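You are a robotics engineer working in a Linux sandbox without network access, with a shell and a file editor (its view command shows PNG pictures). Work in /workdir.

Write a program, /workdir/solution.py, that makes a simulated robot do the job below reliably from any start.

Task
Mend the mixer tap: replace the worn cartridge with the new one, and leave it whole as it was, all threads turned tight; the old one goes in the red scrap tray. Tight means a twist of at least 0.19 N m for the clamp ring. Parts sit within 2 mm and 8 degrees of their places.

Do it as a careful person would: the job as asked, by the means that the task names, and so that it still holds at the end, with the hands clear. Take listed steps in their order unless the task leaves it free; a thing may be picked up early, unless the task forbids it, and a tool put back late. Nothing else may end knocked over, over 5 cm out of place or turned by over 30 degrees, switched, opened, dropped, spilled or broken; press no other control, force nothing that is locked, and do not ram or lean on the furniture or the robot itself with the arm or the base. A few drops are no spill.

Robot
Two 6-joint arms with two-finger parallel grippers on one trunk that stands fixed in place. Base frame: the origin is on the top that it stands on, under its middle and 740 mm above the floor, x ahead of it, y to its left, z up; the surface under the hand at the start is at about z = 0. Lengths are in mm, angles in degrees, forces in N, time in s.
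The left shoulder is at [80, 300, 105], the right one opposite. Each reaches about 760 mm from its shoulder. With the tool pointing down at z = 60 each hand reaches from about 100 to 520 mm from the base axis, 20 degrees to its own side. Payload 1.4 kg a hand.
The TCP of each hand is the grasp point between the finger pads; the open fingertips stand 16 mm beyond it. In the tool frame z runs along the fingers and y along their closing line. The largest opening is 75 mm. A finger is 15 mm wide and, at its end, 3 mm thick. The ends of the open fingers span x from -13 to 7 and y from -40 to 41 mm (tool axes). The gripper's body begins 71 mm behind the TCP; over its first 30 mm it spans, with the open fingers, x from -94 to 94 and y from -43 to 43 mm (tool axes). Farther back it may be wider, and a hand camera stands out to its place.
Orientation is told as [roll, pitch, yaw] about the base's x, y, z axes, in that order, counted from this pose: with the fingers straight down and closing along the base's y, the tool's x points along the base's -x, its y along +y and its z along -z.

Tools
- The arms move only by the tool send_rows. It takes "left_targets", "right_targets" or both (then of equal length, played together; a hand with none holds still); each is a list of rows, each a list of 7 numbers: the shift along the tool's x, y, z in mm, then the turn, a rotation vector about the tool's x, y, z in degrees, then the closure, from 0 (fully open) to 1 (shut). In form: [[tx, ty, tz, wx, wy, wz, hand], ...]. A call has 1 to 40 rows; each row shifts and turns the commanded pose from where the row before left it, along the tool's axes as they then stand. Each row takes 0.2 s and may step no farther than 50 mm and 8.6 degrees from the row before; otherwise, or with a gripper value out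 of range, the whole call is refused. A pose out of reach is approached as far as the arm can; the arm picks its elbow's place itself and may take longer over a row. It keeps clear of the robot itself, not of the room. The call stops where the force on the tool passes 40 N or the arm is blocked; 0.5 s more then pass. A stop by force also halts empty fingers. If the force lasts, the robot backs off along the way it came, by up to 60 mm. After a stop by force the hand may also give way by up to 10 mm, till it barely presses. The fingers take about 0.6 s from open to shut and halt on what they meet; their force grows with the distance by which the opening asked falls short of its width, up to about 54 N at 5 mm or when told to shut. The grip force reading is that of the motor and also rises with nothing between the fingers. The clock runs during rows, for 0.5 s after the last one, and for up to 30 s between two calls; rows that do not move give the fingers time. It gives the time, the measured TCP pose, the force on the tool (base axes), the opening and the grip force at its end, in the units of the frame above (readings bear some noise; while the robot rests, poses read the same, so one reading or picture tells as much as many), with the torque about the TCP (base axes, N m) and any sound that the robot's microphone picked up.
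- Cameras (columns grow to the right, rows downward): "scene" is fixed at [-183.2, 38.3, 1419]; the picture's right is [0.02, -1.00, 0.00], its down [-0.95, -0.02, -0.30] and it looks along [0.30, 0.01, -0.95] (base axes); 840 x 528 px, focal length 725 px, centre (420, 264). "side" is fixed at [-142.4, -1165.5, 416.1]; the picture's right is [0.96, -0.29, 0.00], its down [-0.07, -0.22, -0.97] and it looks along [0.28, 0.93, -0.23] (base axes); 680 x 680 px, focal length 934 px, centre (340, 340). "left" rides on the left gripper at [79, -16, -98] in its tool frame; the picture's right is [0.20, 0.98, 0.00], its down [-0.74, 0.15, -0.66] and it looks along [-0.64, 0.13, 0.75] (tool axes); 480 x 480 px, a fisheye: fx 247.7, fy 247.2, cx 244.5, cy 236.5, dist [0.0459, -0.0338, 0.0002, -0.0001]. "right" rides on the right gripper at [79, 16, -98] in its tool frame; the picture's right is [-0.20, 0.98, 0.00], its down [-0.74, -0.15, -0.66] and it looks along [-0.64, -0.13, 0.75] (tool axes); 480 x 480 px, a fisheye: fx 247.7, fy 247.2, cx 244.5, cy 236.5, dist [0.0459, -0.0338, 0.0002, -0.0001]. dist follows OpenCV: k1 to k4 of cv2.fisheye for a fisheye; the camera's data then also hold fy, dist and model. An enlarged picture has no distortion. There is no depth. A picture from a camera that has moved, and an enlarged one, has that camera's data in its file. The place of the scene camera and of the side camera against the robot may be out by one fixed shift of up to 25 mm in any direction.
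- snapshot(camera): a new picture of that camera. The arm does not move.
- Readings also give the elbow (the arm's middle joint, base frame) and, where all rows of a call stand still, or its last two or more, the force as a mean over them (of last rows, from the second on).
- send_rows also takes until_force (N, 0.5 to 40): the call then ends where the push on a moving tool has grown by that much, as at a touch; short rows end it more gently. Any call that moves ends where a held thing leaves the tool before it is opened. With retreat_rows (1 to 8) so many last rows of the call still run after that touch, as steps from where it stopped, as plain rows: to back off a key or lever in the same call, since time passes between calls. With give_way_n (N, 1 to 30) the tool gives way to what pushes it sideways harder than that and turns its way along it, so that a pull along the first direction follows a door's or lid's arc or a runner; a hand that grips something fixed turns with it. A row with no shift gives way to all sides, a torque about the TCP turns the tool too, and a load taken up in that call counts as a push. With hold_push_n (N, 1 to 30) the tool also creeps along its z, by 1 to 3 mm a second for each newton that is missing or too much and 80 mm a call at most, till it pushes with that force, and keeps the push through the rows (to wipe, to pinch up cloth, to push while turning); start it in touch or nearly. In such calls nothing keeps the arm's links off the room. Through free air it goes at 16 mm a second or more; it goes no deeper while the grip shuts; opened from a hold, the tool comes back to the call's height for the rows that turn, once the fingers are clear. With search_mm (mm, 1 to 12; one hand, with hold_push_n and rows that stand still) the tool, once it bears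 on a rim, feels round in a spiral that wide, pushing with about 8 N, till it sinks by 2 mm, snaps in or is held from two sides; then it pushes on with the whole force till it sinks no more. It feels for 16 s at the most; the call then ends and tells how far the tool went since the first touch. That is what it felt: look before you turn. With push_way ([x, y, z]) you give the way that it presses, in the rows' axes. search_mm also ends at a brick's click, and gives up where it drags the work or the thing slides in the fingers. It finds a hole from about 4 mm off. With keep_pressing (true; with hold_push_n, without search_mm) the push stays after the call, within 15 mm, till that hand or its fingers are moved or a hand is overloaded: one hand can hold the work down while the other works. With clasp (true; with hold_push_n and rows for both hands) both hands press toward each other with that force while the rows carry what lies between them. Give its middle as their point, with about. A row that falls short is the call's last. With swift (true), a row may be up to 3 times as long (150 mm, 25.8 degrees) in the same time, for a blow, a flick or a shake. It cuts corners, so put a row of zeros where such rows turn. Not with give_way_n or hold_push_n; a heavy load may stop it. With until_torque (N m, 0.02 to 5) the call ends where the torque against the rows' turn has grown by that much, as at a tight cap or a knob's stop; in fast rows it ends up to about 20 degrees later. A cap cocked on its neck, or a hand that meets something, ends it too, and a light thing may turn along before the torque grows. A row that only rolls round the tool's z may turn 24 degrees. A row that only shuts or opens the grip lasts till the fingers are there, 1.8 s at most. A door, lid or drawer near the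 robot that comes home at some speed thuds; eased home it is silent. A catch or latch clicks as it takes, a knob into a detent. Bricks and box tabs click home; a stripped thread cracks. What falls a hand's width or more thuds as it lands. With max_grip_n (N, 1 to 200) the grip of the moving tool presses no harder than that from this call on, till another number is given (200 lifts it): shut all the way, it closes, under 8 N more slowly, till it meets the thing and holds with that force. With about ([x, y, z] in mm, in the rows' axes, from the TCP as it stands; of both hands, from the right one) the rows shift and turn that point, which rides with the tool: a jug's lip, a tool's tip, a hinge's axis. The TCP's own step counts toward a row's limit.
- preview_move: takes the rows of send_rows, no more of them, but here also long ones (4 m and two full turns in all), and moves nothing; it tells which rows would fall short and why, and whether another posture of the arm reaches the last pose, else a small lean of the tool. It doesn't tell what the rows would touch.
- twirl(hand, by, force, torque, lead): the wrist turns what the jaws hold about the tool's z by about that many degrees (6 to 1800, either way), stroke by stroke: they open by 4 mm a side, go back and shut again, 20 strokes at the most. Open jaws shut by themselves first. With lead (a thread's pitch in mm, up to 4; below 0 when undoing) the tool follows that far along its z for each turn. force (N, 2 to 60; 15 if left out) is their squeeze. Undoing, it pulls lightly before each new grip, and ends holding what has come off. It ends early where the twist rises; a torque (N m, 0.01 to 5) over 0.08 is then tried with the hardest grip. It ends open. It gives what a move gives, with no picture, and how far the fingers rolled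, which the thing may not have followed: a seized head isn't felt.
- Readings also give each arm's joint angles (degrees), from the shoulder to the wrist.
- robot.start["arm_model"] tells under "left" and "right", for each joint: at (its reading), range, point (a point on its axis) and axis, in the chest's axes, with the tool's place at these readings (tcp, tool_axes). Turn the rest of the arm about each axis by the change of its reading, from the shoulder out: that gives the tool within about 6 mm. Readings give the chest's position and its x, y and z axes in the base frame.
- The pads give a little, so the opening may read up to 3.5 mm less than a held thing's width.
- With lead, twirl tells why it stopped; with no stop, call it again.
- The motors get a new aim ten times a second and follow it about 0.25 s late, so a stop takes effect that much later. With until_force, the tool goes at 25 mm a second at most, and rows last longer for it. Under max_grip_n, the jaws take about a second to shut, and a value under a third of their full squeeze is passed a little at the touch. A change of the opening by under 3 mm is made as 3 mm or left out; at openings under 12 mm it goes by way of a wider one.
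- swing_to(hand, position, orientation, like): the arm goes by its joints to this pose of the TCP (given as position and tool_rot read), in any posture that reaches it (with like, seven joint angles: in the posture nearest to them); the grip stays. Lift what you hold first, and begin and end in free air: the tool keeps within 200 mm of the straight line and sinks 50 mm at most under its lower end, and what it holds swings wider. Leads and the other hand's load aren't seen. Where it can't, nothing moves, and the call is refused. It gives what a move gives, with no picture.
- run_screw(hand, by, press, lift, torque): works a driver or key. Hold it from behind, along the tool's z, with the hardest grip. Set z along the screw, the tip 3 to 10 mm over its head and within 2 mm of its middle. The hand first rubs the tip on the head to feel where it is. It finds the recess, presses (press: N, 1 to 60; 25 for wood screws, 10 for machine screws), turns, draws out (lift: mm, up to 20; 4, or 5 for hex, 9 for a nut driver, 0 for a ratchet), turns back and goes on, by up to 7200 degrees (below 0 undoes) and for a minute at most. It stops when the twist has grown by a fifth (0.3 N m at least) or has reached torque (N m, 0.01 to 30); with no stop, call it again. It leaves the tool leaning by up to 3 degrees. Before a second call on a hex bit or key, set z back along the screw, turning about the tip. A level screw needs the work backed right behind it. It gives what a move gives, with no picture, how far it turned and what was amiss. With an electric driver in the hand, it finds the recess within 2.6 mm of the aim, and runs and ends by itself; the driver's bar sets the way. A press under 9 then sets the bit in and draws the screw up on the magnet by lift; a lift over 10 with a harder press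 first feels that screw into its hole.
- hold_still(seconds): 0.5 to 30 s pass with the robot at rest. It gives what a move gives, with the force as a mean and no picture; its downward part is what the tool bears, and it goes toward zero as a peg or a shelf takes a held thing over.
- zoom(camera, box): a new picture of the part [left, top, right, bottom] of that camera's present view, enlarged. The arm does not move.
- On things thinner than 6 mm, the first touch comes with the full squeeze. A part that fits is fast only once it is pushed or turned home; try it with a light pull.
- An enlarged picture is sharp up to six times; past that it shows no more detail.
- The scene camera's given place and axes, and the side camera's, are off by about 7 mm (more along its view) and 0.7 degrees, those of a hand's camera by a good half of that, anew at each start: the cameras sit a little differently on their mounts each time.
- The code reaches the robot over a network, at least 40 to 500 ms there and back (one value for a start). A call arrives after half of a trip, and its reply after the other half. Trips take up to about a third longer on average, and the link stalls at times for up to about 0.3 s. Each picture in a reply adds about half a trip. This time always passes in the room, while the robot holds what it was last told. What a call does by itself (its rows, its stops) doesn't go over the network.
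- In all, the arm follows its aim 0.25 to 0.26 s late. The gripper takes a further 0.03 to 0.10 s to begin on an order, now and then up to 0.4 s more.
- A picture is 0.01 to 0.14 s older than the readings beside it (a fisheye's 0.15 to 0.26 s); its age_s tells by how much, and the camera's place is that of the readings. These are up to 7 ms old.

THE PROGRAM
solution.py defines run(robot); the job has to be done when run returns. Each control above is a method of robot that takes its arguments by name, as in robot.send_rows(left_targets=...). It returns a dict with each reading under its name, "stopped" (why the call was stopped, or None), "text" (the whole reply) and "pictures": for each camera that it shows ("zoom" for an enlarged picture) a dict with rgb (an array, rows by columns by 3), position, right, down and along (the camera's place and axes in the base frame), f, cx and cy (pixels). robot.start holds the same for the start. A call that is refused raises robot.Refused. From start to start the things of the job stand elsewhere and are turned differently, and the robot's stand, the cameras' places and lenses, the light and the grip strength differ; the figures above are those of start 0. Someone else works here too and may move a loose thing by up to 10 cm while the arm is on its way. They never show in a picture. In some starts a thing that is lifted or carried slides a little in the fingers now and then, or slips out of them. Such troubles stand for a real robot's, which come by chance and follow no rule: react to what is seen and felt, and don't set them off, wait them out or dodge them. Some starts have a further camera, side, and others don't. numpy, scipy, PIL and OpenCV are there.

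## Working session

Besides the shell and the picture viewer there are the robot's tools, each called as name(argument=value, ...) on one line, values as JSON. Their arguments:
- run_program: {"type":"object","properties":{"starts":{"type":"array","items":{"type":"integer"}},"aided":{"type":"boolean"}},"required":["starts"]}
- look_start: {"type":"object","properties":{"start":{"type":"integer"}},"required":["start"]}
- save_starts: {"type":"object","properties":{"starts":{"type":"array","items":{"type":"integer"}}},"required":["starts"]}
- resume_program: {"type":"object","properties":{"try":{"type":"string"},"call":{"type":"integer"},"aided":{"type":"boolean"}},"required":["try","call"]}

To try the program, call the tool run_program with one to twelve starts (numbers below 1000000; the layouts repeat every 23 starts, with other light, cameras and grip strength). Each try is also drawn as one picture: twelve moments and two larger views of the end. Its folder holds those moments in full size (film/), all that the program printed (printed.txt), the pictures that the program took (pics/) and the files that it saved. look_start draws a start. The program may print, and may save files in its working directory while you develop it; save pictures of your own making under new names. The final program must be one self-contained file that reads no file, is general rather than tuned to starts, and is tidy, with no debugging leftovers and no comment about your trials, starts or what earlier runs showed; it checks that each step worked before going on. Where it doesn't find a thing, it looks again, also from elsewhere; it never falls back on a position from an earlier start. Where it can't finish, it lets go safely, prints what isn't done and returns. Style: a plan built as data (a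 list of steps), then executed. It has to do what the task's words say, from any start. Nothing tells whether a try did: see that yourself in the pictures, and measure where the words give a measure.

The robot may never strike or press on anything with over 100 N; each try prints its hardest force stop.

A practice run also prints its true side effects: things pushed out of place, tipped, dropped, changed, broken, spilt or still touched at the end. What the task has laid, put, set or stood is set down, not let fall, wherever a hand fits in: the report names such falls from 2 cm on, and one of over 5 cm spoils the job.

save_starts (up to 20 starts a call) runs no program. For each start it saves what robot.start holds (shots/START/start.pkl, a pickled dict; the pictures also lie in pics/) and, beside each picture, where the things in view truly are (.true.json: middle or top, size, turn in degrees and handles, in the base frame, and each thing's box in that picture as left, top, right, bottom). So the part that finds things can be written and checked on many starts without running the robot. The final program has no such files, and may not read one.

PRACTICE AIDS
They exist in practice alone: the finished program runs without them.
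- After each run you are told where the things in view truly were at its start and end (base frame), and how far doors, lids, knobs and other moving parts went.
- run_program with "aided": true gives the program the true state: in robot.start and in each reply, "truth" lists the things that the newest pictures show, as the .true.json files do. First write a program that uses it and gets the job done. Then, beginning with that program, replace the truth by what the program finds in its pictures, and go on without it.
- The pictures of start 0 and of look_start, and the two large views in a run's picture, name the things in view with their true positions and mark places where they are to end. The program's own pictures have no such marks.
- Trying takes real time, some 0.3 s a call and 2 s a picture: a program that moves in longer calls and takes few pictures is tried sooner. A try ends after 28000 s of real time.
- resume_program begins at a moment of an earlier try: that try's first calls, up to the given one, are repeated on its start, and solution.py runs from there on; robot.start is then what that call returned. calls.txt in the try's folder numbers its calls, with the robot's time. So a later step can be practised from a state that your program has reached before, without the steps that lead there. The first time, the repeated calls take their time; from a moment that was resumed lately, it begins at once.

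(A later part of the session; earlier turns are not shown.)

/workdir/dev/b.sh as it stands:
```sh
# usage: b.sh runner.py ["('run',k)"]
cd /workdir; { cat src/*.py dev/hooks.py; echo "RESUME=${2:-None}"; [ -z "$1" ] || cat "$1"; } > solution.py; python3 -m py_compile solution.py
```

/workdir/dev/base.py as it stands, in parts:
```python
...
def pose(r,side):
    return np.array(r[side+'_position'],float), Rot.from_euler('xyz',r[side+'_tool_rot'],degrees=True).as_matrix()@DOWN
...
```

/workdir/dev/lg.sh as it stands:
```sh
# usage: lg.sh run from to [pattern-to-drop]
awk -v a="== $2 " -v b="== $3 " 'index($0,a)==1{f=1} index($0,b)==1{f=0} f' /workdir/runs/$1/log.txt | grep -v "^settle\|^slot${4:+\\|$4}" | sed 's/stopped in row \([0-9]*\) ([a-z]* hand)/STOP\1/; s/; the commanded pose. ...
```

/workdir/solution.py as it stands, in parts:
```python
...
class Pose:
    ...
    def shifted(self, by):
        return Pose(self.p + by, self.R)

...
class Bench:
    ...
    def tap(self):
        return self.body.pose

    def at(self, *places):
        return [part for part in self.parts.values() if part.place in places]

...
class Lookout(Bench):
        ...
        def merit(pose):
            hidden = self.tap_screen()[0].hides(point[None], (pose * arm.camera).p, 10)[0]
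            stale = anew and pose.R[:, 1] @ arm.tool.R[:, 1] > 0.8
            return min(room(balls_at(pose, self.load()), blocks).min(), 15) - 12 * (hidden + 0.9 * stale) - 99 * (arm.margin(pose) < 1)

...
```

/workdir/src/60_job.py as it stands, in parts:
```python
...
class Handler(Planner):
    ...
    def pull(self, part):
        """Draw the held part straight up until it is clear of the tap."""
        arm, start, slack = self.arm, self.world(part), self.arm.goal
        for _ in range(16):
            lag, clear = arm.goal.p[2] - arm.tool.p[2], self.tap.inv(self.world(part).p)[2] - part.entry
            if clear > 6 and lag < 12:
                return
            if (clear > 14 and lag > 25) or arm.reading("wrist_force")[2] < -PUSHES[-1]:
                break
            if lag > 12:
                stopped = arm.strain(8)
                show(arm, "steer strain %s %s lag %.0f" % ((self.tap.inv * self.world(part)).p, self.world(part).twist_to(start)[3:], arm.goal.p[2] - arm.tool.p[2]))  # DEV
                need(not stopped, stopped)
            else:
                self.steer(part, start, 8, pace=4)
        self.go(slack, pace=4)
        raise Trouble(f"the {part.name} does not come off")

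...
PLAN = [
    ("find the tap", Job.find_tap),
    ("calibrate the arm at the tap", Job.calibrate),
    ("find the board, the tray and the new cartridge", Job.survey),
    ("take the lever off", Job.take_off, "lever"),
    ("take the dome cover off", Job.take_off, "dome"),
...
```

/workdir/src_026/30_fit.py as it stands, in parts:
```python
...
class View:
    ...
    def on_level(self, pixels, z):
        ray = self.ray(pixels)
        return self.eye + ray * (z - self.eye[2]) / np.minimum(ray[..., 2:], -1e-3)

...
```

```bash
cd /workdir && cat src/30_fit.py
```

```text
# ---------------------------------------------------------------- fitting shapes to pictures

CAMERA_AXES = ("right", "down", "along")


def camera_pose(picture):
    return Pose(picture["position"], Rotation.from_matrix(np.array([picture[k] for k in CAMERA_AXES]).T).as_matrix())


class View:
    """One picture with its camera."""
    BINS = 12

    def __init__(self, picture, shift=0.0):
        self.rgb = np.asarray(picture["rgb"])
        self.eye = np.array(picture["position"], float) + shift
        self.axes = np.array([picture[k] for k in CAMERA_AXES], float)
        self.f = np.array([picture["f"], picture.get("fy", picture["f"])], float)
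        self.centre = np.array([picture["cx"], picture["cy"]], float) - 0.5
        self.dist = np.array(picture["dist"]) if picture.get("model") == "fisheye" else None
        self.size = np.array(self.rgb.shape[1::-1])

    def _bend(self, angle):
        return angle * (1 + sum(k * angle ** (2 * i + 2) for i, k in enumerate(self.dist)))

    def pixel(self, points):
        c = (np.asarray(points, float) - self.eye) @ self.axes.T
        if self.dist is None:
            return self.centre + self.f * c[..., :2] / np.maximum(c[..., 2:], 1e-3)
        r = np.linalg.norm(c[..., :2], axis=-1, keepdims=True) + 1e-9
        return self.centre + self.f * c[..., :2] / r * self._bend(np.arctan2(r, c[..., 2:]))

    def ray(self, pixels):
        q = (np.asarray(pixels, float) - self.centre) / self.f
        if self.dist is not None:
            r = np.linalg.norm(q, axis=-1, keepdims=True) + 1e-9
            angles = np.linspace(0, 1.4, 400)
            q = q / r * np.tan(np.interp(r, self._bend(angles), angles))
        return unit(np.concatenate([q, np.ones_like(q[..., :1])], axis=-1) @ self.axes)

    def on_level(self, pixels, z):
        ray = self.ray(pixels)
        return self.eye + ray * (z - self.eye[2]) / np.minimum(ray[..., 2:], -1e-3)

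    def shows(self, pixels, border=3):
        inside = ((pixels > border) & (pixels < self.size - 1 - border)).all(axis=-1)
        if self.dist is not None:
            inside &= np.linalg.norm(pixels - self.centre, axis=-1) < 1.06 * self.f[0]
        return inside

    def colours(self, pixels):
        u = np.asarray(pixels, np.float32).reshape(-1, pixels.shape[-2], 2)
        found = cv2.remap(self.smooth, u[..., 0], u[..., 1], cv2.INTER_CUBIC, borderMode=cv2.BORDER_REPLICATE)
        return found.reshape(*pixels.shape[:-1], 3)

    def scale(self, point):
        """Pixels per mm at a point."""
        ray = unit(point - self.eye)
        a = unit(np.cross(ray, self.axes[0]))
        ends = self.pixel(np.array([point + a, point + np.cross(ray, a)])) - self.pixel(point)
        return float(np.linalg.norm(ends, axis=1).mean())

    @cached_property
    def smooth(self):
        return cv2.GaussianBlur(self.rgb.astype(np.float32), (0, 0), 0.8)

    @cached_property
    def slopes(self):
        """Every pixel's edge strength and direction."""
        soft = cv2.GaussianBlur(self.smooth, (0, 0), 0.7)
        gx, gy = (cv2.Scharr(soft, cv2.CV_32F, a, 1 - a) / 32 for a in (1, 0))
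        xx, yy, xy = (np.einsum("ijk,ijk->ij", a, b) for a, b in ((gx, gx), (gy, gy), (gx, gy)))
        return np.sqrt((xx + yy + np.hypot(xx - yy, 2 * xy)) / 2), np.arctan2(2 * xy, xx - yy) / 2

    @cached_property
    def faint(self):
        """The least edge strength that stands out from the grain."""
        return max(2.5, 2.5 * float(np.percentile(self.slopes[0][self.smooth[..., 1] > 20], 35)))

    @cached_property
    def gaps(self):
        """For each edge direction, every pixel's distance to the nearest such edge."""
        strength, angle = self.slopes
        dx, dy = ((16 * strength * f(angle)).astype(np.int16) for f in (np.cos, np.sin))
        edge = cv2.Canny(dx, dy, 16 * self.faint, 32 * self.faint, L2gradient=True) > 0
        blank = np.ones((self.BINS, *edge.shape), np.uint8)
        blank[:, edge] = np.abs(wrap(np.degrees(angle[edge]) - 180 * np.arange(self.BINS)[:, None] / self.BINS, 180)) > 18
        return np.array([cv2.distanceTransform(layer, cv2.DIST_L2, 3) for layer in blank])


class Outline:
    """The visible edge points of a placed model in one view, and how they move with its pose."""

    def __init__(self, view, shapes, pose, screens, spacing):
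        model = Placed(shapes, pose)
        self.view, self.scale = view, view.scale(pose.p)
        parts = [(p, t, np.full(len(p), i)) for i, shape in enumerate(shapes)
                 for p, t in Placed([shape], pose).edges(view.eye, max(0.6, spacing / self.scale))]
        points, tangents, part = (np.concatenate(a) for a in zip(*parts))
        keep = view.shows(view.pixel(points))
        keep[keep] = ~model.hides(points[keep], view.eye, -0.12)
        for screen in screens:
            keep[keep] = ~screen.hides(points[keep], view.eye, 0.8)
        self.points, self.part, self.keep = points[keep], part[keep], keep
        self.at = view.pixel(self.points)
        rate = np.stack([(view.pixel(self.points + 0.01 * e) - self.at) / 0.01 for e in (X, Y, Z)], axis=-1)
        along = unit(np.einsum("nij,nj->ni", rate, tangents[keep]))
        self.normal = np.c_[-along[:, 1], along[:, 0]]
        spin = np.stack([np.cross(e, self.points - pose.p) for e in (X, Y, Z)], axis=-1) * np.pi / 180
        self.rate = np.concatenate([rate, rate @ spin], axis=-1)
        self.across = np.einsum("ni,nij->nj", self.normal, self.rate)

    def gaps(self, twists):
        """Distance of each point from a like edge, for each of many twists."""
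        bins = np.round(np.arctan2(self.normal[:, 1], self.normal[:, 0]) / np.pi * View.BINS).astype(int) % View.BINS
        u, v = (np.clip(self.at[:, k] + twists @ self.rate[:, k].T + 0.5, 0, self.view.size[k] - 1).astype(int)
                for k in (0, 1))
        return self.view.gaps[bins, v, u]

    def offsets(self, reach):
        """How far along its normal the nearest edge lies from each point (nan for none)."""
        if not len(self.at):
            return np.zeros(0)
        steps = np.arange(-reach - 1, reach + 1.01, 0.5)
        along = np.c_[self.normal[:, 1], -self.normal[:, 0]]
        line = self.at[:, None] + self.normal[:, None] * steps[:, None]
        profile = np.mean([self.view.colours(line + k * along[:, None]) for k in (-1.3, 0, 1.3)], axis=0)
        slope = np.linalg.norm(profile[:, 2:] - profile[:, :-2], axis=-1)
        a, b, c = slope[:, :-2], slope[:, 1:-1], slope[:, 2:]
        peak = (b >= a) & (b > c) & (b > self.view.faint)
        where = steps[2:-2] + 0.25 * (a - c) / np.minimum(a - 2 * b + c, -1e-6)
        merit = np.where(peak, np.sqrt(b) * np.exp(-(where / reach) ** 2 * 2), 0)
        best = merit.argmax(axis=1)
        rows = np.arange(len(best))
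        return np.where(merit[rows, best] > 0, where[rows, best], np.nan)


def doubt(pose, shift, lean=0.0, spin=0.0, sway=0.0, pivot=None, axes=np.eye(3)):
    """Covariance of a pose: shift and lean along and about the axes, spin about its own z, sway about a pivot."""
    spread = np.zeros((6, 10))
    spread[:3, :3] = axes * shift
    spread[3:, 3:6] = axes * lean
    spread[3:, 6] = pose.R[:, 2] * spin
    if sway:
        spread[3:, 7:] = np.eye(3) * sway
        spread[:3, 7:] = np.cross(np.eye(3), pose.p - pivot).T * np.radians(sway)
    return spread @ spread.T + 1e-6 * np.eye(6)


class Fit:
    """A pose found in pictures, with the share of its edges that were seen (all, and shape by shape)."""

    def __init__(self, pose, cov, outlines, count):
        self.pose, self.cov, self.outlines = pose, cov, outlines
        met = np.concatenate([np.abs(o.offsets(3)) < max(1.0, 0.22 * o.scale) for o in outlines])
        part = np.concatenate([o.part for o in outlines])
        self.points = len(met)
        self.share = float(met.sum() / (len(met) + 5))
        self.shares = [float(met[part == i].sum() / ((part == i).sum() + 1)) for i in range(count)]


def search_pose(views, shapes, pose, cov, screens, rng):
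    """Cross-entropy search for the pose whose outline lies on the pictures' edges."""
    centre, weight = pose, np.linalg.inv(cov)
    mean, spread = np.zeros(6), cov
    for stage in range(12):
        if stage % 4 == 0:
            anchor = mean
            outlines = [Outline(v, shapes, centre.nudged(anchor), screens, 9) for v in views]
            outlines = [o for o in outlines if len(o.at)]
            if not outlines:
                return pose
        twists = mean + rng.standard_normal((900 if stage else 3000, 6)) @ np.linalg.cholesky(spread).T
        merit = -0.5 * np.einsum("ni,ij,nj->n", twists, weight, twists)
        for o in outlines:
            blur = max(1.2, 0.45 * np.sqrt(np.einsum("ni,ij,nj->", o.across, spread, o.across) / len(o.at)))
            merit += 0.6 * (1 / (1 + (o.gaps(twists - anchor) / blur) ** 2)).sum(axis=1)
        elite = twists[np.argsort(-merit)[:70]]
        mean = elite.mean(axis=0)
        spread = 0.8 * np.cov(elite.T) + 0.2 * spread
    return centre.nudged(mean)


def refine_pose(views, shapes, pose, expected, cov, screens):
    """Robust least squares on the edges nearest to the outline."""
    weight = np.linalg.inv(cov)
    for reach in (4, 3, 2.5):
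        outlines = [Outline(v, shapes, pose, screens, 5) for v in views]
        across = np.concatenate([o.across for o in outlines])
        miss = np.concatenate([o.offsets(reach) for o in outlines])
        noise = np.concatenate([np.full(len(o.at), max(0.5, 0.1 * o.scale)) for o in outlines])
        seen = np.isfinite(miss)
        across, miss, noise, twist = across[seen], miss[seen], noise[seen], np.zeros(6)
        for _ in range(6):
            trust = 0.15 / (noise ** 2 + ((miss - across @ twist) * 2.5 / reach) ** 2)
            normal = across.T @ (across * trust[:, None]) + weight
            twist = np.linalg.solve(normal, across.T @ (miss * trust) + weight @ pose.twist_to(expected))
        pose = pose.nudged(twist)
    return Fit(pose, np.linalg.inv(normal), [Outline(v, shapes, pose, screens, 5) for v in views], len(shapes))


def fit_pose(views, shapes, expected, cov, screens=(), tries=2, near=None):
    """The best fit about an expected pose; near is a rough fit from which to start."""
    rng = np.random.default_rng(0)
    start, spread = expected, cov
    if near:
        start, spread = near.pose, np.linalg.inv(np.linalg.inv(near.cov) / 25 + np.linalg.inv(cov))
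    best = refine_pose(views, shapes, start, expected, cov, screens)
    for _ in range(0 if near and best.share > 0.8 else tries):
        fit = refine_pose(views, shapes, search_pose(views, shapes, start, spread, screens, rng), expected, cov, screens)
        best = max(best, fit, key=lambda f: f.share)
        if best.share > 0.8:
            break
    return best


def sweep(view, shapes, poses, reach, slack, screens):
    """Slide each pose by up to reach in x and y; gives (merit, pose) where its outline lies best on edges."""
    steps = np.arange(-reach, reach + slack, slack)
    twists = np.zeros((len(steps) ** 2, 6))
    twists[:, :2] = np.stack(np.meshgrid(steps, steps), axis=-1).reshape(-1, 2)
    found = []
    for pose in poses:
        outline = Outline(view, shapes, pose, screens, 3 * slack * view.scale(pose.p))
        if len(outline.at) > 20:
            merit = (1 / (1 + (outline.gaps(twists) / max(1.2, slack * outline.scale)) ** 2)).sum(axis=1)
            moved = outline.at.mean(axis=0) + outline.rate.mean(axis=0) @ twists[merit.argmax()]
            middle = outline.points.mean(axis=0)
            found.append((merit.max() / (len(outline.at) + 10), pose.shifted(view.on_level(moved, middle[2]) - view.on_level(outline.at.mean(axis=0), middle[2]))))
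    return sorted(found, key=lambda pair: -pair[0])
```

```bash
cd /workdir && sed -i 's/        for _ in range(16):\n            lag, clear/X/' src/60_job.py && python3 - <<'E'
p='/workdir/src/60_job.py'; s=open(p).read()
s=s.replace("""        for _ in range(16):
            lag, clear""","""        for _ in range(22):
            lag, clear""")
open(p,'w').write(s)
p='/workdir/src/30_fit.py'; s=open(p).read()
old=s[s.index("            moved = outline.at.mean(axis=0) + outline.rate"):s.index("    return sorted(found, key=lambda pair: -pair[0])")]
new='''            pixel, level = outline.at.mean(axis=0), outline.points[:, 2].mean()
            moved = pixel + outline.rate.mean(axis=0) @ twists[merit.argmax()]
            shift = view.on_level(moved, level) - view.on_level(pixel, level)
            found.append((merit.max() / (len(outline.at) + 10), pose.shifted(shift)))
'''
s=s.replace(old,new); open(p,'w').write(s)
open('/workdir/src/05_head.py','w').write('''"""Replace the cartridge of a mixer tap.

The things of the job are found by fitting the outlines of their shapes to the camera pictures. The arm nearer to the
tap learns its own errors there, takes off the lever, the dome cover and the clamp ring, sets the worn cartridge in the
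scrap tray, and builds the tap up again around the new one. PLAN, at the end, lists the steps; each checks its result
and is tried again, after a search for whatever has moved or fallen, if it has not worked.
"""
''')
open('/workdir/dev/final.sh','w').write('''cd /workdir; cat src/*.py | grep -v '# DEV$' > solution.py; python3 -m py_compile solution.py && python3 -m pyflakes solution.py 2>/dev/null; wc -l solution.py; awk 'length>130' solution.py | wc -l
''')
E
sh dev/final.sh; grep -n "say(\|show(\|log_fit\|dev_" solution.py; sh dev/b.sh ""
```

```text
1897 solution.py
3
```

run_program(starts=[4,31,32,33,35,38,40,41], aided=true)

```text
start 4: the program ran to its end; ended at 1524 s after 629 calls; force stops 0; side effects: none; picture: runs/033_start4/film.png
truly, at the start (base frame, mm): mixer tap body middle [293.0, -97.0, 58.0], turned -95.0 degrees; new cartridge middle [155.0, -119.0, 30.0], turned -138.0 degrees; dome cover middle [320.0, -100.0, 113.0], turned -95.0 degrees; tap lever middle [293.0, -97.0, 146.0], turned -95.0 degrees; scrap top [322.0, -288.0, 12.0], turned 48.0 degrees; red scrap tray middle [322.0, -288.0, 22.0], turned 48.0 degrees; mixer tap board middle [338.0, -143.0, 12.0], turned -90.0 degrees; mixer tap leaflet middle [624.0, 261.0, 133.0], turned -92.0 degrees; green t-shirt middle [361.0, -602.0, 32.0], its own corners (two of the hem, then the upper outer ends) [[365.0, -681.0, 1.0], [357.0, -609.0, 1.0], [459.0, -553.0, 1.0], [284.0, -657.0, 1.0]], the middle of its top edge [383.0, -518.0, 5.0], 20% lying open; water purifier board middle [310.0, -30.0, -168.0], turned -90.0 degrees; cotton buds box middle [205.0, 228.0, -276.0], turned 90.0 degrees
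truly, at the end (base frame, mm): mixer tap body middle [294.0, -97.0, 58.0], turned -95.0 degrees; new cartridge middle [322.0, -99.0, 116.0], turned -95.0 degrees; dome cover middle [322.0, -99.0, 113.0], turned -96.0 degrees; tap lever middle [139.0, -314.0, 12.0], turned -44.0 degrees; worn cartridge middle [327.0, -289.0, 42.0], turned -87.0 degrees; scrap top [323.0, -288.0, 12.0], turned 48.0 degrees; mixer tap leaflet middle [624.0, 261.0, 133.0], turned -92.0 degrees; green t-shirt middle [361.0, -602.0, 32.0], its own corners (two of the hem, then the upper outer ends) [[365.0, -681.0, 1.0], [357.0, -609.0, 1.0], [459.0, -553.0, 1.0], [284.0, -657.0, 1.0]], the middle of its top edge [383.0, -518.0, 5.0], 20% lying open; cotton buds box middle [205.0, 228.0, -276.0], turned 90.0 degrees; water purifier board middle [310.0, -30.0, -168.0], turned -90.0 degrees
TROUBLE 3_0 stopped in row 3 (right hand): the held thing left the tool;
TROUBLE 12_0 the lever is out of reach
TROUBLE 12_1 the lever is out of reach
Could not put the lever on: the lever is out of reach.
Not done: put the lever on; move the hand clear.

start 31: the program ran to its end; ended at 1058 s after 521 calls; force stops 0; side effects: none; picture: runs/033_start31/film.png
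truly, at the start (base frame, mm): mixer tap body middle [293.0, -163.0, 58.0], turned -86.0 degrees; new cartridge middle [262.0, -312.0, 38.0], turned 149.0 degrees; dome cover middle [321.0, -161.0, 113.0], turned -86.0 degrees; tap lever middle [293.0, -163.0, 146.0], turned -86.0 degrees; scrap top [370.0, -344.0, 12.0], turned -87.0 degrees; red scrap tray middle [370.0, -344.0, 22.0], turned -87.0 degrees; mixer tap board middle [321.0, -151.0, 12.0], turned -87.0 degrees; mixer tap leaflet middle [612.0, 267.0, 133.0], turned -88.0 degrees; green t-shirt middle [361.0, -602.0, 32.0], its own corners (two of the hem, then the upper outer ends) [[365.0, -681.0, 1.0], [357.0, -609.0, 1.0], [459.0, -553.0, 1.0], [284.0, -657.0, 1.0]], the middle of its top edge [383.0, -518.0, 5.0], 20% lying open
truly, at the end (base frame, mm): mixer tap body middle [295.0, -164.0, 58.0], turned -86.0 degrees; new cartridge middle [322.0, -162.0, 116.0], turned 94.0 degrees; dome cover middle [322.0, -162.0, 113.0], turned -87.0 degrees; tap lever middle [295.0, -163.0, 146.0], turned -86.0 degrees; worn cartridge middle [379.0, -348.0, 42.0], turned -102.0 degrees; scrap top [378.0, -345.0, 12.0], turned -88.0 degrees; mixer tap leaflet middle [612.0, 267.0, 133.0], turned -88.0 degrees; green t-shirt middle [361.0, -602.0, 32.0], its own corners (two of the hem, then the upper outer ends) [[365.0, -681.0, 1.0], [357.0, -609.0, 1.0], [459.0, -553.0, 1.0], [284.0, -657.0, 1.0]], the middle of its top edge [383.0, -518.0, 5.0], 20% lying open
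The tap is mended and the worn cartridge is in the scrap tray.

start 32: the program ran to its end; ended at 971 s after 536 calls; force stops 0; side effects: none; picture: runs/033_start32/film.png
truly, at the start (base frame, mm): mixer tap body middle [286.0, -169.0, 58.0], turned -54.0 degrees; new cartridge middle [231.0, -398.0, 38.0], turned 27.0 degrees; dome cover middle [308.0, -152.0, 113.0], turned -54.0 degrees; tap lever middle [286.0, -169.0, 146.0], turned -54.0 degrees; scrap top [334.0, -408.0, 12.0], turned -91.0 degrees; red scrap tray middle [334.0, -408.0, 22.0], turned -91.0 degrees; mixer tap board middle [299.0, -212.0, 12.0], turned -91.0 degrees; mixer tap leaflet middle [650.0, 159.0, 133.0], turned -93.0 degrees; water purifier board middle [310.0, -130.0, -168.0], turned -90.0 degrees; green t-shirt middle [361.0, -702.0, 32.0], its own corners (two of the hem, then the upper outer ends) [[365.0, -781.0, 1.0], [357.0, -709.0, 1.0], [459.0, -653.0, 1.0], [284.0, -757.0, 1.0]], the middle of its top edge [383.0, -618.0, 5.0], 20% lying open
truly, at the end (base frame, mm): mixer tap body middle [288.0, -167.0, 58.0], turned -54.0 degrees; new cartridge middle [310.0, -151.0, 116.0], turned 126.0 degrees; dome cover middle [310.0, -151.0, 113.0], turned -55.0 degrees; tap lever middle [288.0, -168.0, 146.0], turned -54.0 degrees; worn cartridge middle [339.0, -412.0, 42.0], turned -106.0 degrees; scrap top [335.0, -409.0, 12.0], turned -91.0 degrees; mixer tap leaflet middle [650.0, 159.0, 133.0], turned -93.0 degrees; green t-shirt middle [361.0, -702.0, 32.0], its own corners (two of the hem, then the upper outer ends) [[365.0, -781.0, 1.0], [357.0, -709.0, 1.0], [459.0, -653.0, 1.0], [284.0, -757.0, 1.0]], the middle of its top edge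 [383.0, -618.0, 5.0], 20% lying open; red scrap tray middle [335.0, -409.0, 22.0], turned -91.0 degrees
truly, parts that move: fold-out airer turns from 0 (shut) to 90 (open) degrees: 0 at the start, 0 to 0 on the way, 0 at the end
The tap is mended and the worn cartridge is in the scrap tray.

start 33: the program ran to its end; ended at 966 s after 548 calls; force stops 0; side effects: none; picture: runs/033_start33/film.png
truly, at the start (base frame, mm): mixer tap body middle [291.0, -182.0, 58.0], turned -56.0 degrees; new cartridge middle [226.0, -429.0, 38.0], turned 4.0 degrees; dome cover middle [314.0, -167.0, 113.0], turned -56.0 degrees; tap lever middle [291.0, -182.0, 146.0], turned -56.0 degrees; scrap top [352.0, -405.0, 12.0], turned -91.0 degrees; red scrap tray middle [352.0, -405.0, 22.0], turned -91.0 degrees; mixer tap board middle [314.0, -210.0, 12.0], turned -91.0 degrees; mixer tap leaflet middle [629.0, 159.0, 133.0], turned -95.0 degrees; water purifier board middle [310.0, -130.0, -168.0], turned -90.0 degrees; green t-shirt middle [361.0, -702.0, 32.0], its own corners (two of the hem, then the upper outer ends) [[365.0, -781.0, 1.0], [357.0, -709.0, 1.0], [459.0, -653.0, 1.0], [284.0, -757.0, 1.0]], the middle of its top edge [383.0, -618.0, 5.0], 20% lying open
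truly, at the end (base frame, mm): mixer tap body middle [293.0, -181.0, 58.0], turned -56.0 degrees; new cartridge middle [316.0, -166.0, 116.0], turned 124.0 degrees; dome cover middle [316.0, -166.0, 113.0], turned -42.0 degrees; tap lever middle [293.0, -181.0, 146.0], turned -57.0 degrees; worn cartridge middle [358.0, -408.0, 42.0], turned -106.0 degrees; scrap top [353.0, -405.0, 12.0], turned -91.0 degrees; mixer tap leaflet middle [629.0, 159.0, 133.0], turned -95.0 degrees; green t-shirt middle [361.0, -702.0, 32.0], its own corners (two of the hem, then the upper outer ends) [[365.0, -781.0, 1.0], [357.0, -709.0, 1.0], [459.0, -653.0, 1.0], [284.0, -757.0, 1.0]], the middle of its top edge [383.0, -618.0, 5.0], 20% lying open; red scrap tray middle [353.0, -405.0, 22.0], turned -91.0 degrees
The tap is mended and the worn cartridge is in the scrap tray.

start 35: the program ran to its end; ended at 949 s after 536 calls; force stops 0; side effects: none; picture: runs/033_start35/film.png
truly, at the start (base frame, mm): mixer tap body middle [250.0, -122.0, 58.0], turned -76.0 degrees; new cartridge middle [266.0, -271.0, 38.0], turned 100.0 degrees; dome cover middle [276.0, -116.0, 113.0], turned -76.0 degrees; tap lever middle [250.0, -122.0, 146.0], turned -76.0 degrees; scrap top [347.0, -364.0, 12.0], turned -93.0 degrees; red scrap tray middle [347.0, -364.0, 22.0], turned -93.0 degrees; mixer tap board middle [317.0, -167.0, 12.0], turned -93.0 degrees; mixer tap leaflet middle [657.0, 262.0, 133.0], turned -91.0 degrees; green t-shirt middle [361.0, -602.0, 32.0], its own corners (two of the hem, then the upper outer ends) [[365.0, -681.0, 1.0], [357.0, -609.0, 1.0], [459.0, -553.0, 1.0], [284.0, -657.0, 1.0]], the middle of its top edge [383.0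, -518.0, 5.0], 20% lying open
truly, at the end (base frame, mm): mixer tap body middle [251.0, -123.0, 58.0], turned -76.0 degrees; new cartridge middle [277.0, -116.0, 116.0], turned 105.0 degrees; dome cover middle [277.0, -116.0, 113.0], turned -76.0 degrees; tap lever middle [251.0, -123.0, 146.0], turned -76.0 degrees; worn cartridge middle [351.0, -366.0, 42.0], turned -107.0 degrees; scrap top [350.0, -364.0, 12.0], turned -93.0 degrees; mixer tap leaflet middle [657.0, 262.0, 133.0], turned -91.0 degrees; green t-shirt middle [361.0, -602.0, 32.0], its own corners (two of the hem, then the upper outer ends) [[365.0, -681.0, 1.0], [357.0, -609.0, 1.0], [459.0, -553.0, 1.0], [284.0, -657.0, 1.0]], the middle of its top edge [383.0, -518.0, 5.0], 20% lying open
The tap is mended and the worn cartridge is in the scrap tray.

start 38: the program ran to its end; ended at 1181 s after 560 calls; force stops 0; side effects: none; picture: runs/033_start38/film.png
truly, at the start (base frame, mm): mixer tap body middle [325.0, -110.0, 58.0], turned -73.0 degrees; new cartridge middle [263.0, -264.0, 38.0], turned 3.0 degrees; dome cover middle [351.0, -102.0, 113.0], turned -73.0 degrees; tap lever middle [325.0, -110.0, 146.0], turned -73.0 degrees; scrap top [362.0, -323.0, 12.0], turned -93.0 degrees; red scrap tray middle [362.0, -323.0, 22.0], turned -93.0 degrees; mixer tap board middle [332.0, -127.0, 12.0], turned -93.0 degrees; mixer tap leaflet middle [630.0, 213.0, 133.0], turned -94.0 degrees; green t-shirt middle [361.0, -652.0, 32.0], its own corners (two of the hem, then the upper outer ends) [[365.0, -731.0, 1.0], [357.0, -659.0, 1.0], [459.0, -603.0, 1.0], [284.0, -707.0, 1.0]], the middle of its top edge [383.0, -568.0, 5.0], 20% lying open
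truly, at the end (base frame, mm): mixer tap body middle [326.0, -110.0, 58.0], turned -74.0 degrees; new cartridge middle [352.0, -102.0, 116.0], turned -73.0 degrees; dome cover middle [352.0, -102.0, 113.0], turned -70.0 degrees; tap lever middle [326.0, -110.0, 146.0], turned -74.0 degrees; worn cartridge middle [365.0, -327.0, 42.0], turned -92.0 degrees; scrap top [364.0, -323.0, 12.0], turned -93.0 degrees; mixer tap leaflet middle [630.0, 213.0, 133.0], turned -94.0 degrees; green t-shirt middle [361.0, -652.0, 32.0], its own corners (two of the hem, then the upper outer ends) [[365.0, -731.0, 1.0], [357.0, -659.0, 1.0], [459.0, -603.0, 1.0], [284.0, -707.0, 1.0]], the middle of its top edge [383.0, -568.0, 5.0], 20% lying open; mixer tap board middle [332.0, -126.0, 12.0], turned -93.0 degrees
The tap is mended and the worn cartridge is in the scrap tray.

start 40: the program ran to its end; ended at 1255 s after 689 calls; force stops 0; side effects: none; picture: runs/033_start40/film.png
truly, at the start (base frame, mm): mixer tap body middle [292.0, -89.0, 58.0], turned -84.0 degrees; new cartridge middle [200.0, -349.0, 38.0], turned -113.0 degrees; dome cover middle [319.0, -86.0, 113.0], turned -84.0 degrees; tap lever middle [292.0, -89.0, 146.0], turned -84.0 degrees; scrap top [331.0, -373.0, 12.0], turned -90.0 degrees; red scrap tray middle [331.0, -373.0, 22.0], turned -90.0 degrees; mixer tap board middle [292.0, -177.0, 12.0], turned -90.0 degrees; mixer tap leaflet middle [619.0, 157.0, 133.0], turned -92.0 degrees; green t-shirt middle [361.0, -702.0, 32.0], its own corners (two of the hem, then the upper outer ends) [[365.0, -781.0, 1.0], [357.0, -709.0, 1.0], [459.0, -653.0, 1.0], [284.0, -757.0, 1.0]], the middle of its top edge [383.0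, -618.0, 5.0], 20% lying open
truly, at the end (base frame, mm): mixer tap body middle [294.0, -88.0, 58.0], turned -84.0 degrees; new cartridge middle [321.0, -86.0, 116.0], turned 96.0 degrees; dome cover middle [321.0, -86.0, 113.0], turned -84.0 degrees; tap lever middle [294.0, -89.0, 146.0], turned -84.0 degrees; worn cartridge middle [335.0, -374.0, 42.0], turned -105.0 degrees; scrap top [333.0, -373.0, 12.0], turned -90.0 degrees; mixer tap leaflet middle [619.0, 157.0, 133.0], turned -92.0 degrees; green t-shirt middle [361.0, -702.0, 32.0], its own corners (two of the hem, then the upper outer ends) [[365.0, -781.0, 1.0], [357.0, -709.0, 1.0], [459.0, -653.0, 1.0], [284.0, -757.0, 1.0]], the middle of its top edge [383.0, -618.0, 5.0], 20% lying open; red scrap tray middle [333.0, -373.0, 22.0], turned -90.0 degrees
TROUBLE 12_0 stopped in row 8 (right hand): the held thing left the tool;
TROUBLE 12_1 stopped in row 5 (right hand): the held thing left the tool;
The tap is mended and the worn cartridge is in the scrap tray.

start 41: the program ran to its end; ended at 962 s after 544 calls; force stops 0; side effects: none; picture: runs/033_start41/film.png
truly, at the start (base frame, mm): mixer tap body middle [247.0, -138.0, 58.0], turned -88.0 degrees; new cartridge middle [364.0, -263.0, 38.0], turned -110.0 degrees; dome cover middle [275.0, -137.0, 113.0], turned -88.0 degrees; tap lever middle [247.0, -138.0, 146.0], turned -88.0 degrees; scrap top [204.0, -432.0, 12.0], turned 158.0 degrees; mixer tap board middle [311.0, -210.0, 12.0], turned -91.0 degrees; red scrap tray middle [204.0, -432.0, 22.0], turned 158.0 degrees; mixer tap leaflet middle [651.0, 217.0, 133.0], turned -90.0 degrees; green t-shirt middle [361.0, -652.0, 32.0], its own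 corners (two of the hem, then the upper outer ends) [[365.0, -731.0, 1.0], [357.0, -659.0, 1.0], [459.0, -603.0, 1.0], [284.0, -707.0, 1.0]], the middle of its top edge [383.0, -568.0, 5.0], 20% lying open
truly, at the end (base frame, mm): mixer tap body middle [249.0, -139.0, 58.0], turned -88.0 degrees; new cartridge middle [276.0, -138.0, 116.0], turned -88.0 degrees; dome cover middle [276.0, -138.0, 113.0], turned -103.0 degrees; tap lever middle [249.0, -138.0, 146.0], turned -88.0 degrees; worn cartridge middle [210.0, -441.0, 42.0], turned -142.0 degrees; scrap top [207.0, -435.0, 12.0], turned 158.0 degrees; mixer tap leaflet middle [651.0, 217.0, 133.0], turned -90.0 degrees; red scrap tray middle [207.0, -435.0, 22.0], turned 158.0 degrees; green t-shirt middle [361.0, -652.0, 32.0], its own corners (two of the hem, then the upper outer ends) [[365.0, -731.0, 1.0], [357.0, -659.0, 1.0], [459.0, -603.0, 1.0], [284.0, -707.0, 1.0]], the middle of its top edge [383.0, -568.0, 5.0], 20% lying open
The tap is mended and the worn cartridge is in the scrap tray.
```

```bash
cd /workdir; sh dev/lg.sh 033_start4 3 4 'settle\|merit 0\.[0-5]' | cut -c1-220 | uniq | head -70
```

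```text
== 3 take the lever off call 39 real 161 cpu 30
grip lever ease 11.9 tilt 28 off -24
travel [312.7 -100.7 191. ] 29 level 0 spare 2
 #19 tap 0.89 n 593 moved [-0.4 0.8 0. -0. -0.1 -0.1]
 #20 lever on tap 0.84 n 472 moved [-0.3 0. 0.7 -0.1 0. -0.3]
 #21 tap 0.87 n 508 moved [0.8 -0.6 0.1 0. 0. -0.2]
 #22 lever on tap 0.81 n 488 moved [-0.5 0. 0.1 0. 0.4 0.6]
gripped [312.4 -101. 150.3] F [0.1 -0.2 0.4] T [-0.09, -0.04, -0.05] w 28.8 53.5 
steer [1.1 0.2 123.2] [0.3 -0.3 0. ] lag 8 [312.1 -100.6 150.7] F [0.5 -1.1 -3.1] T [0.36, 0.03, -0.02] w 28.8 54.1 
 call 52 send_rows None ['heard: pop']
steer [1.1 -0.8 131.6] [0.3 -0.5 -0.1] lag 7 [312.2 -99.6 159.2] F [-1.5 -1.3 -2.3] T [0.06, -0.03, 0.03] w 28.8 53.3 heard: pop
steer [0.5 -0.4 139.7] [-0. -0.2 0.1] lag 7 [312.6 -100.1 167.2] F [-0.6 0.3 -2.8] T [0.03, -0.02, -0.01] w 28.8 54.2 
 call 54 send_rows STOP3: the held thing left the tool
TROUBLE 3_0 STOP3: the held thing left the tool
trouble [312.2 -99.7 178.5] F [-1.2 0.3 -1.8] T [0.0, -0.01, 0.04] w 0.0 40.1 STOP3: the held thing left the tool
travel [314.8 -103.4 210.5] 9 level 0 spare 13
 TRUE 60 tap lever [139. -314. 12. -44. 90.]
 TRUE 60 worn cartridge [320. -100. 116. -95. 0.]
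 TRUE 61 clamp ring [320. -100. 111. -95. 0.]
 #23 tap 0.83 n 1078 moved [-0.2 -0.8 -0.3 0. 0. 0.1]
travel [292.6 -119.2 210. ] 6 level 0 spare 31
 #28 hunt lever merit 0.65 lean 90 0.00 n 0 moved [0. 0. 0. 0. 0. 0.]
 #29 hunt lever merit 0.63 lean 90 0.39 n 33 moved [1.4 -0.8 0.2 1.8 0.4 2.1]
 #30 hunt lever merit 0.62 lean 90 0.22 n 50 moved [-0.2 0.4 0.5 -0.3 -0.5 1.3]
 #31 hunt lever merit 0.60 lean 90 0.21 n 24 moved [-0. -0.5 0.3 -1.7 -0.4 -0.6]
travel [297.2 -116.4 310. ] 10 level 0 spare 37
travel [86. -598.8 310. ] 25 level 0 spare 131
changes [([295.0, -139.0], 28.7), ([119.0, -274.0], 29.8), ([132.0, -311.0], 29.9), ([286.0, 16.0], 7.6), ([93.0, -486.0], 6.3), ([63.0, -467.0], 5.1)
travel [266.1 -159. 210. ] 26 level 0 spare 44
 #36 hunt lever merit 0.68 lean 90 0.48 n 18 moved [0. -2.2 0.4 1.5 0.7 0.7]
 #44 hunt lever merit 0.68 lean 73 0.65 n 159 moved [-2. 0.7 3. -0.1 1.2 5.2]
 #45 hunt lever merit 0.67 lean 72 0.47 n 31 moved [0.4 -0.1 -0.9 -1.2 0.6 -1.7]
 #46 hunt lever merit 0.67 lean 113 0.63 n 98 moved [0.1 6.6 -10.7 5.3 -5.8 7.3]
 #47 hunt lever merit 0.66 lean 59 0.48 n 143 moved [-3.9 -2.2 5.7 -9.3 2.4 0.6]
 #48 hunt lever merit 0.65 lean 73 0.63 n 102 moved [-5.2 1.4 4.2 1.6 1.6 -4.2]
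 #49 hunt lever merit 0.65 lean 59 0.27 n 83 moved [-2. -1.1 2.7 -0.3 1.6 0.5]
 #50 hunt lever merit 0.65 lean 76 0.00 n 0 moved [0. 0. 0. 0. 0. 0.]
 #51 hunt lever merit 0.64 lean 72 0.61 n 54 moved [0.1 6.5 -4.2 2.4 0.2 0. ]
travel [272.8 -147.9 210. ] 10 level 0 spare 37
 #52 hunt lever merit 0.63 lean 90 0.54 n 136 moved [-0.1 3.6 0.4 2. -2. 2.6]
 #53 hunt lever merit 0.63 lean 90 0.31 n 34 moved [0.1 0.8 -2.2 0.4 0.7 2.1]
 #54 hunt lever merit 0.62 lean 90 0.32 n 39 moved [1.5 0.2 0.1 0.8 2.4 1.3]
 #55 hunt lever merit 0.61 lean 90 0.54 n 138 moved [0.1 3.5 -4.8 1. -1.6 3.9]
 #60 hunt lever merit 0.75 lean 59 0.51 n 131 moved [-2.2 4.6 -7.5 -5.3 0.4 -0.6]
 #61 hunt lever merit 0.75 lean 59 0.73 n 92 moved [1.8 3.7 -5.4 2.6 2.1 3.7]
 #62 hunt lever merit 0.74 lean 113 0.56 n 83 moved [0.3 1.6 2.2 2.2 -1.5 2.6]
 #63 hunt lever merit 0.74 lean 59 0.49 n 131 moved [0.3 4.6 -7.3 -5.1 0.4 -0.7]
 #64 hunt lever merit 0.71 lean 59 0.56 n 173 moved [1.1 1. -3.2 -1.5 -4.2 0.9]
 #65 hunt lever merit 0.70 lean 59 0.57 n 176 moved [0.7 1.2 -3.3 -0.6 1.5 5.4]
 #66 hunt lever merit 0.70 lean 113 0.52 n 127 moved [-1.5 -4.8 -3.9 3.9 -3.1 2. ]
 #67 hunt lever merit 0.70 lean 59 0.47 n 154 moved [-0.1 2.3 -5.4 -2.1 3.9 6.5]
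travel [242.9 -219.2 120. ] 17 level 0 spare 25
 #68 hunt lever merit 0.70 lean 90 0.50 n 134 moved [2.7 2.6 2.4 0.1 1. -4. ]
 #69 hunt lever merit 0.70 lean 90 0.43 n 166 moved [6.9 0.2 -7.4 -0.5 -3.8 2.3]
 #70 hunt lever merit 0.69 lean 90 0.30 n 189 moved [3.4 2.2 -6.7 -4.6 -2.4 -6. ]
 #71 hunt lever merit 0.69 lean 90 0.52 n 216 moved [1.5 -0.4 -1.3 -3.8 -4.1 0.9]
 #72 hunt lever merit 0.68 lean 176 0.63 n 145 moved [0. -2.9 -3.7 1.3 5.2 3.3]
 #73 hunt lever merit 0.68 lean 90 0.50 n 217 moved [0.5 1.5 1.1 -0.2 1.8 -7.3]
 #74 hunt lever merit 0.67 lean 90 0.56 n 109 moved [0.4 1.3 -1.9 -0.1 0.5 8.9]
 #75 hunt lever merit 0.67 lean 90 0.41 n 185 moved [-1.6 -1.7 4.4 -0.3 4.8 -5. ]
 #76 hunt lever merit 0.81 lean 95 0.50 n 202 moved [-0.2 -2.2 -7.5 7.1 3.8 -2.5]
 #77 hunt lever merit 0.79 lean 96 0.44 n 225 moved [7. -5.2 -2.7 -4.7 3.5 -14.2]
 #78 hunt lever merit 0.79 lean 96 0.54 n 233 moved [2.1 -2.1 -2.2 -2.3 8.7 8.2]
 #79 hunt lever merit 0.79 lean 96 0.47 n 217 moved [-0.5 -1. -9.3 -0.6 -2.2 0.4]
 #80 hunt lever merit 0.79 lean 96 0.53 n 209 moved [-2.6 0.2 -10.2 4.4 4.4 -3.9]
 #81 hunt lever merit 0.78 lean 96 0.29 n 138 moved [0.9 0.7 3.1 0.2 0.9 -0. ]
 #82 hunt lever merit 0.78 lean 96 0.45 n 141 moved [-0.7 0.9 -10.8 -8. 2.1 0.8]
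 #83 hunt lever merit 0.78 lean 96 0.37 n 183 moved [-0.9 -1.3 -6.2 3.2 5.3 -0.1]
travel [269.1 -254.1 120. ] 12 level 0 spare 24
 #84 hunt lever merit 0.68 lean 90 0.78 n 125 moved [0.6 -1.1 -0.5 0.1 0.8 -7.4]
```

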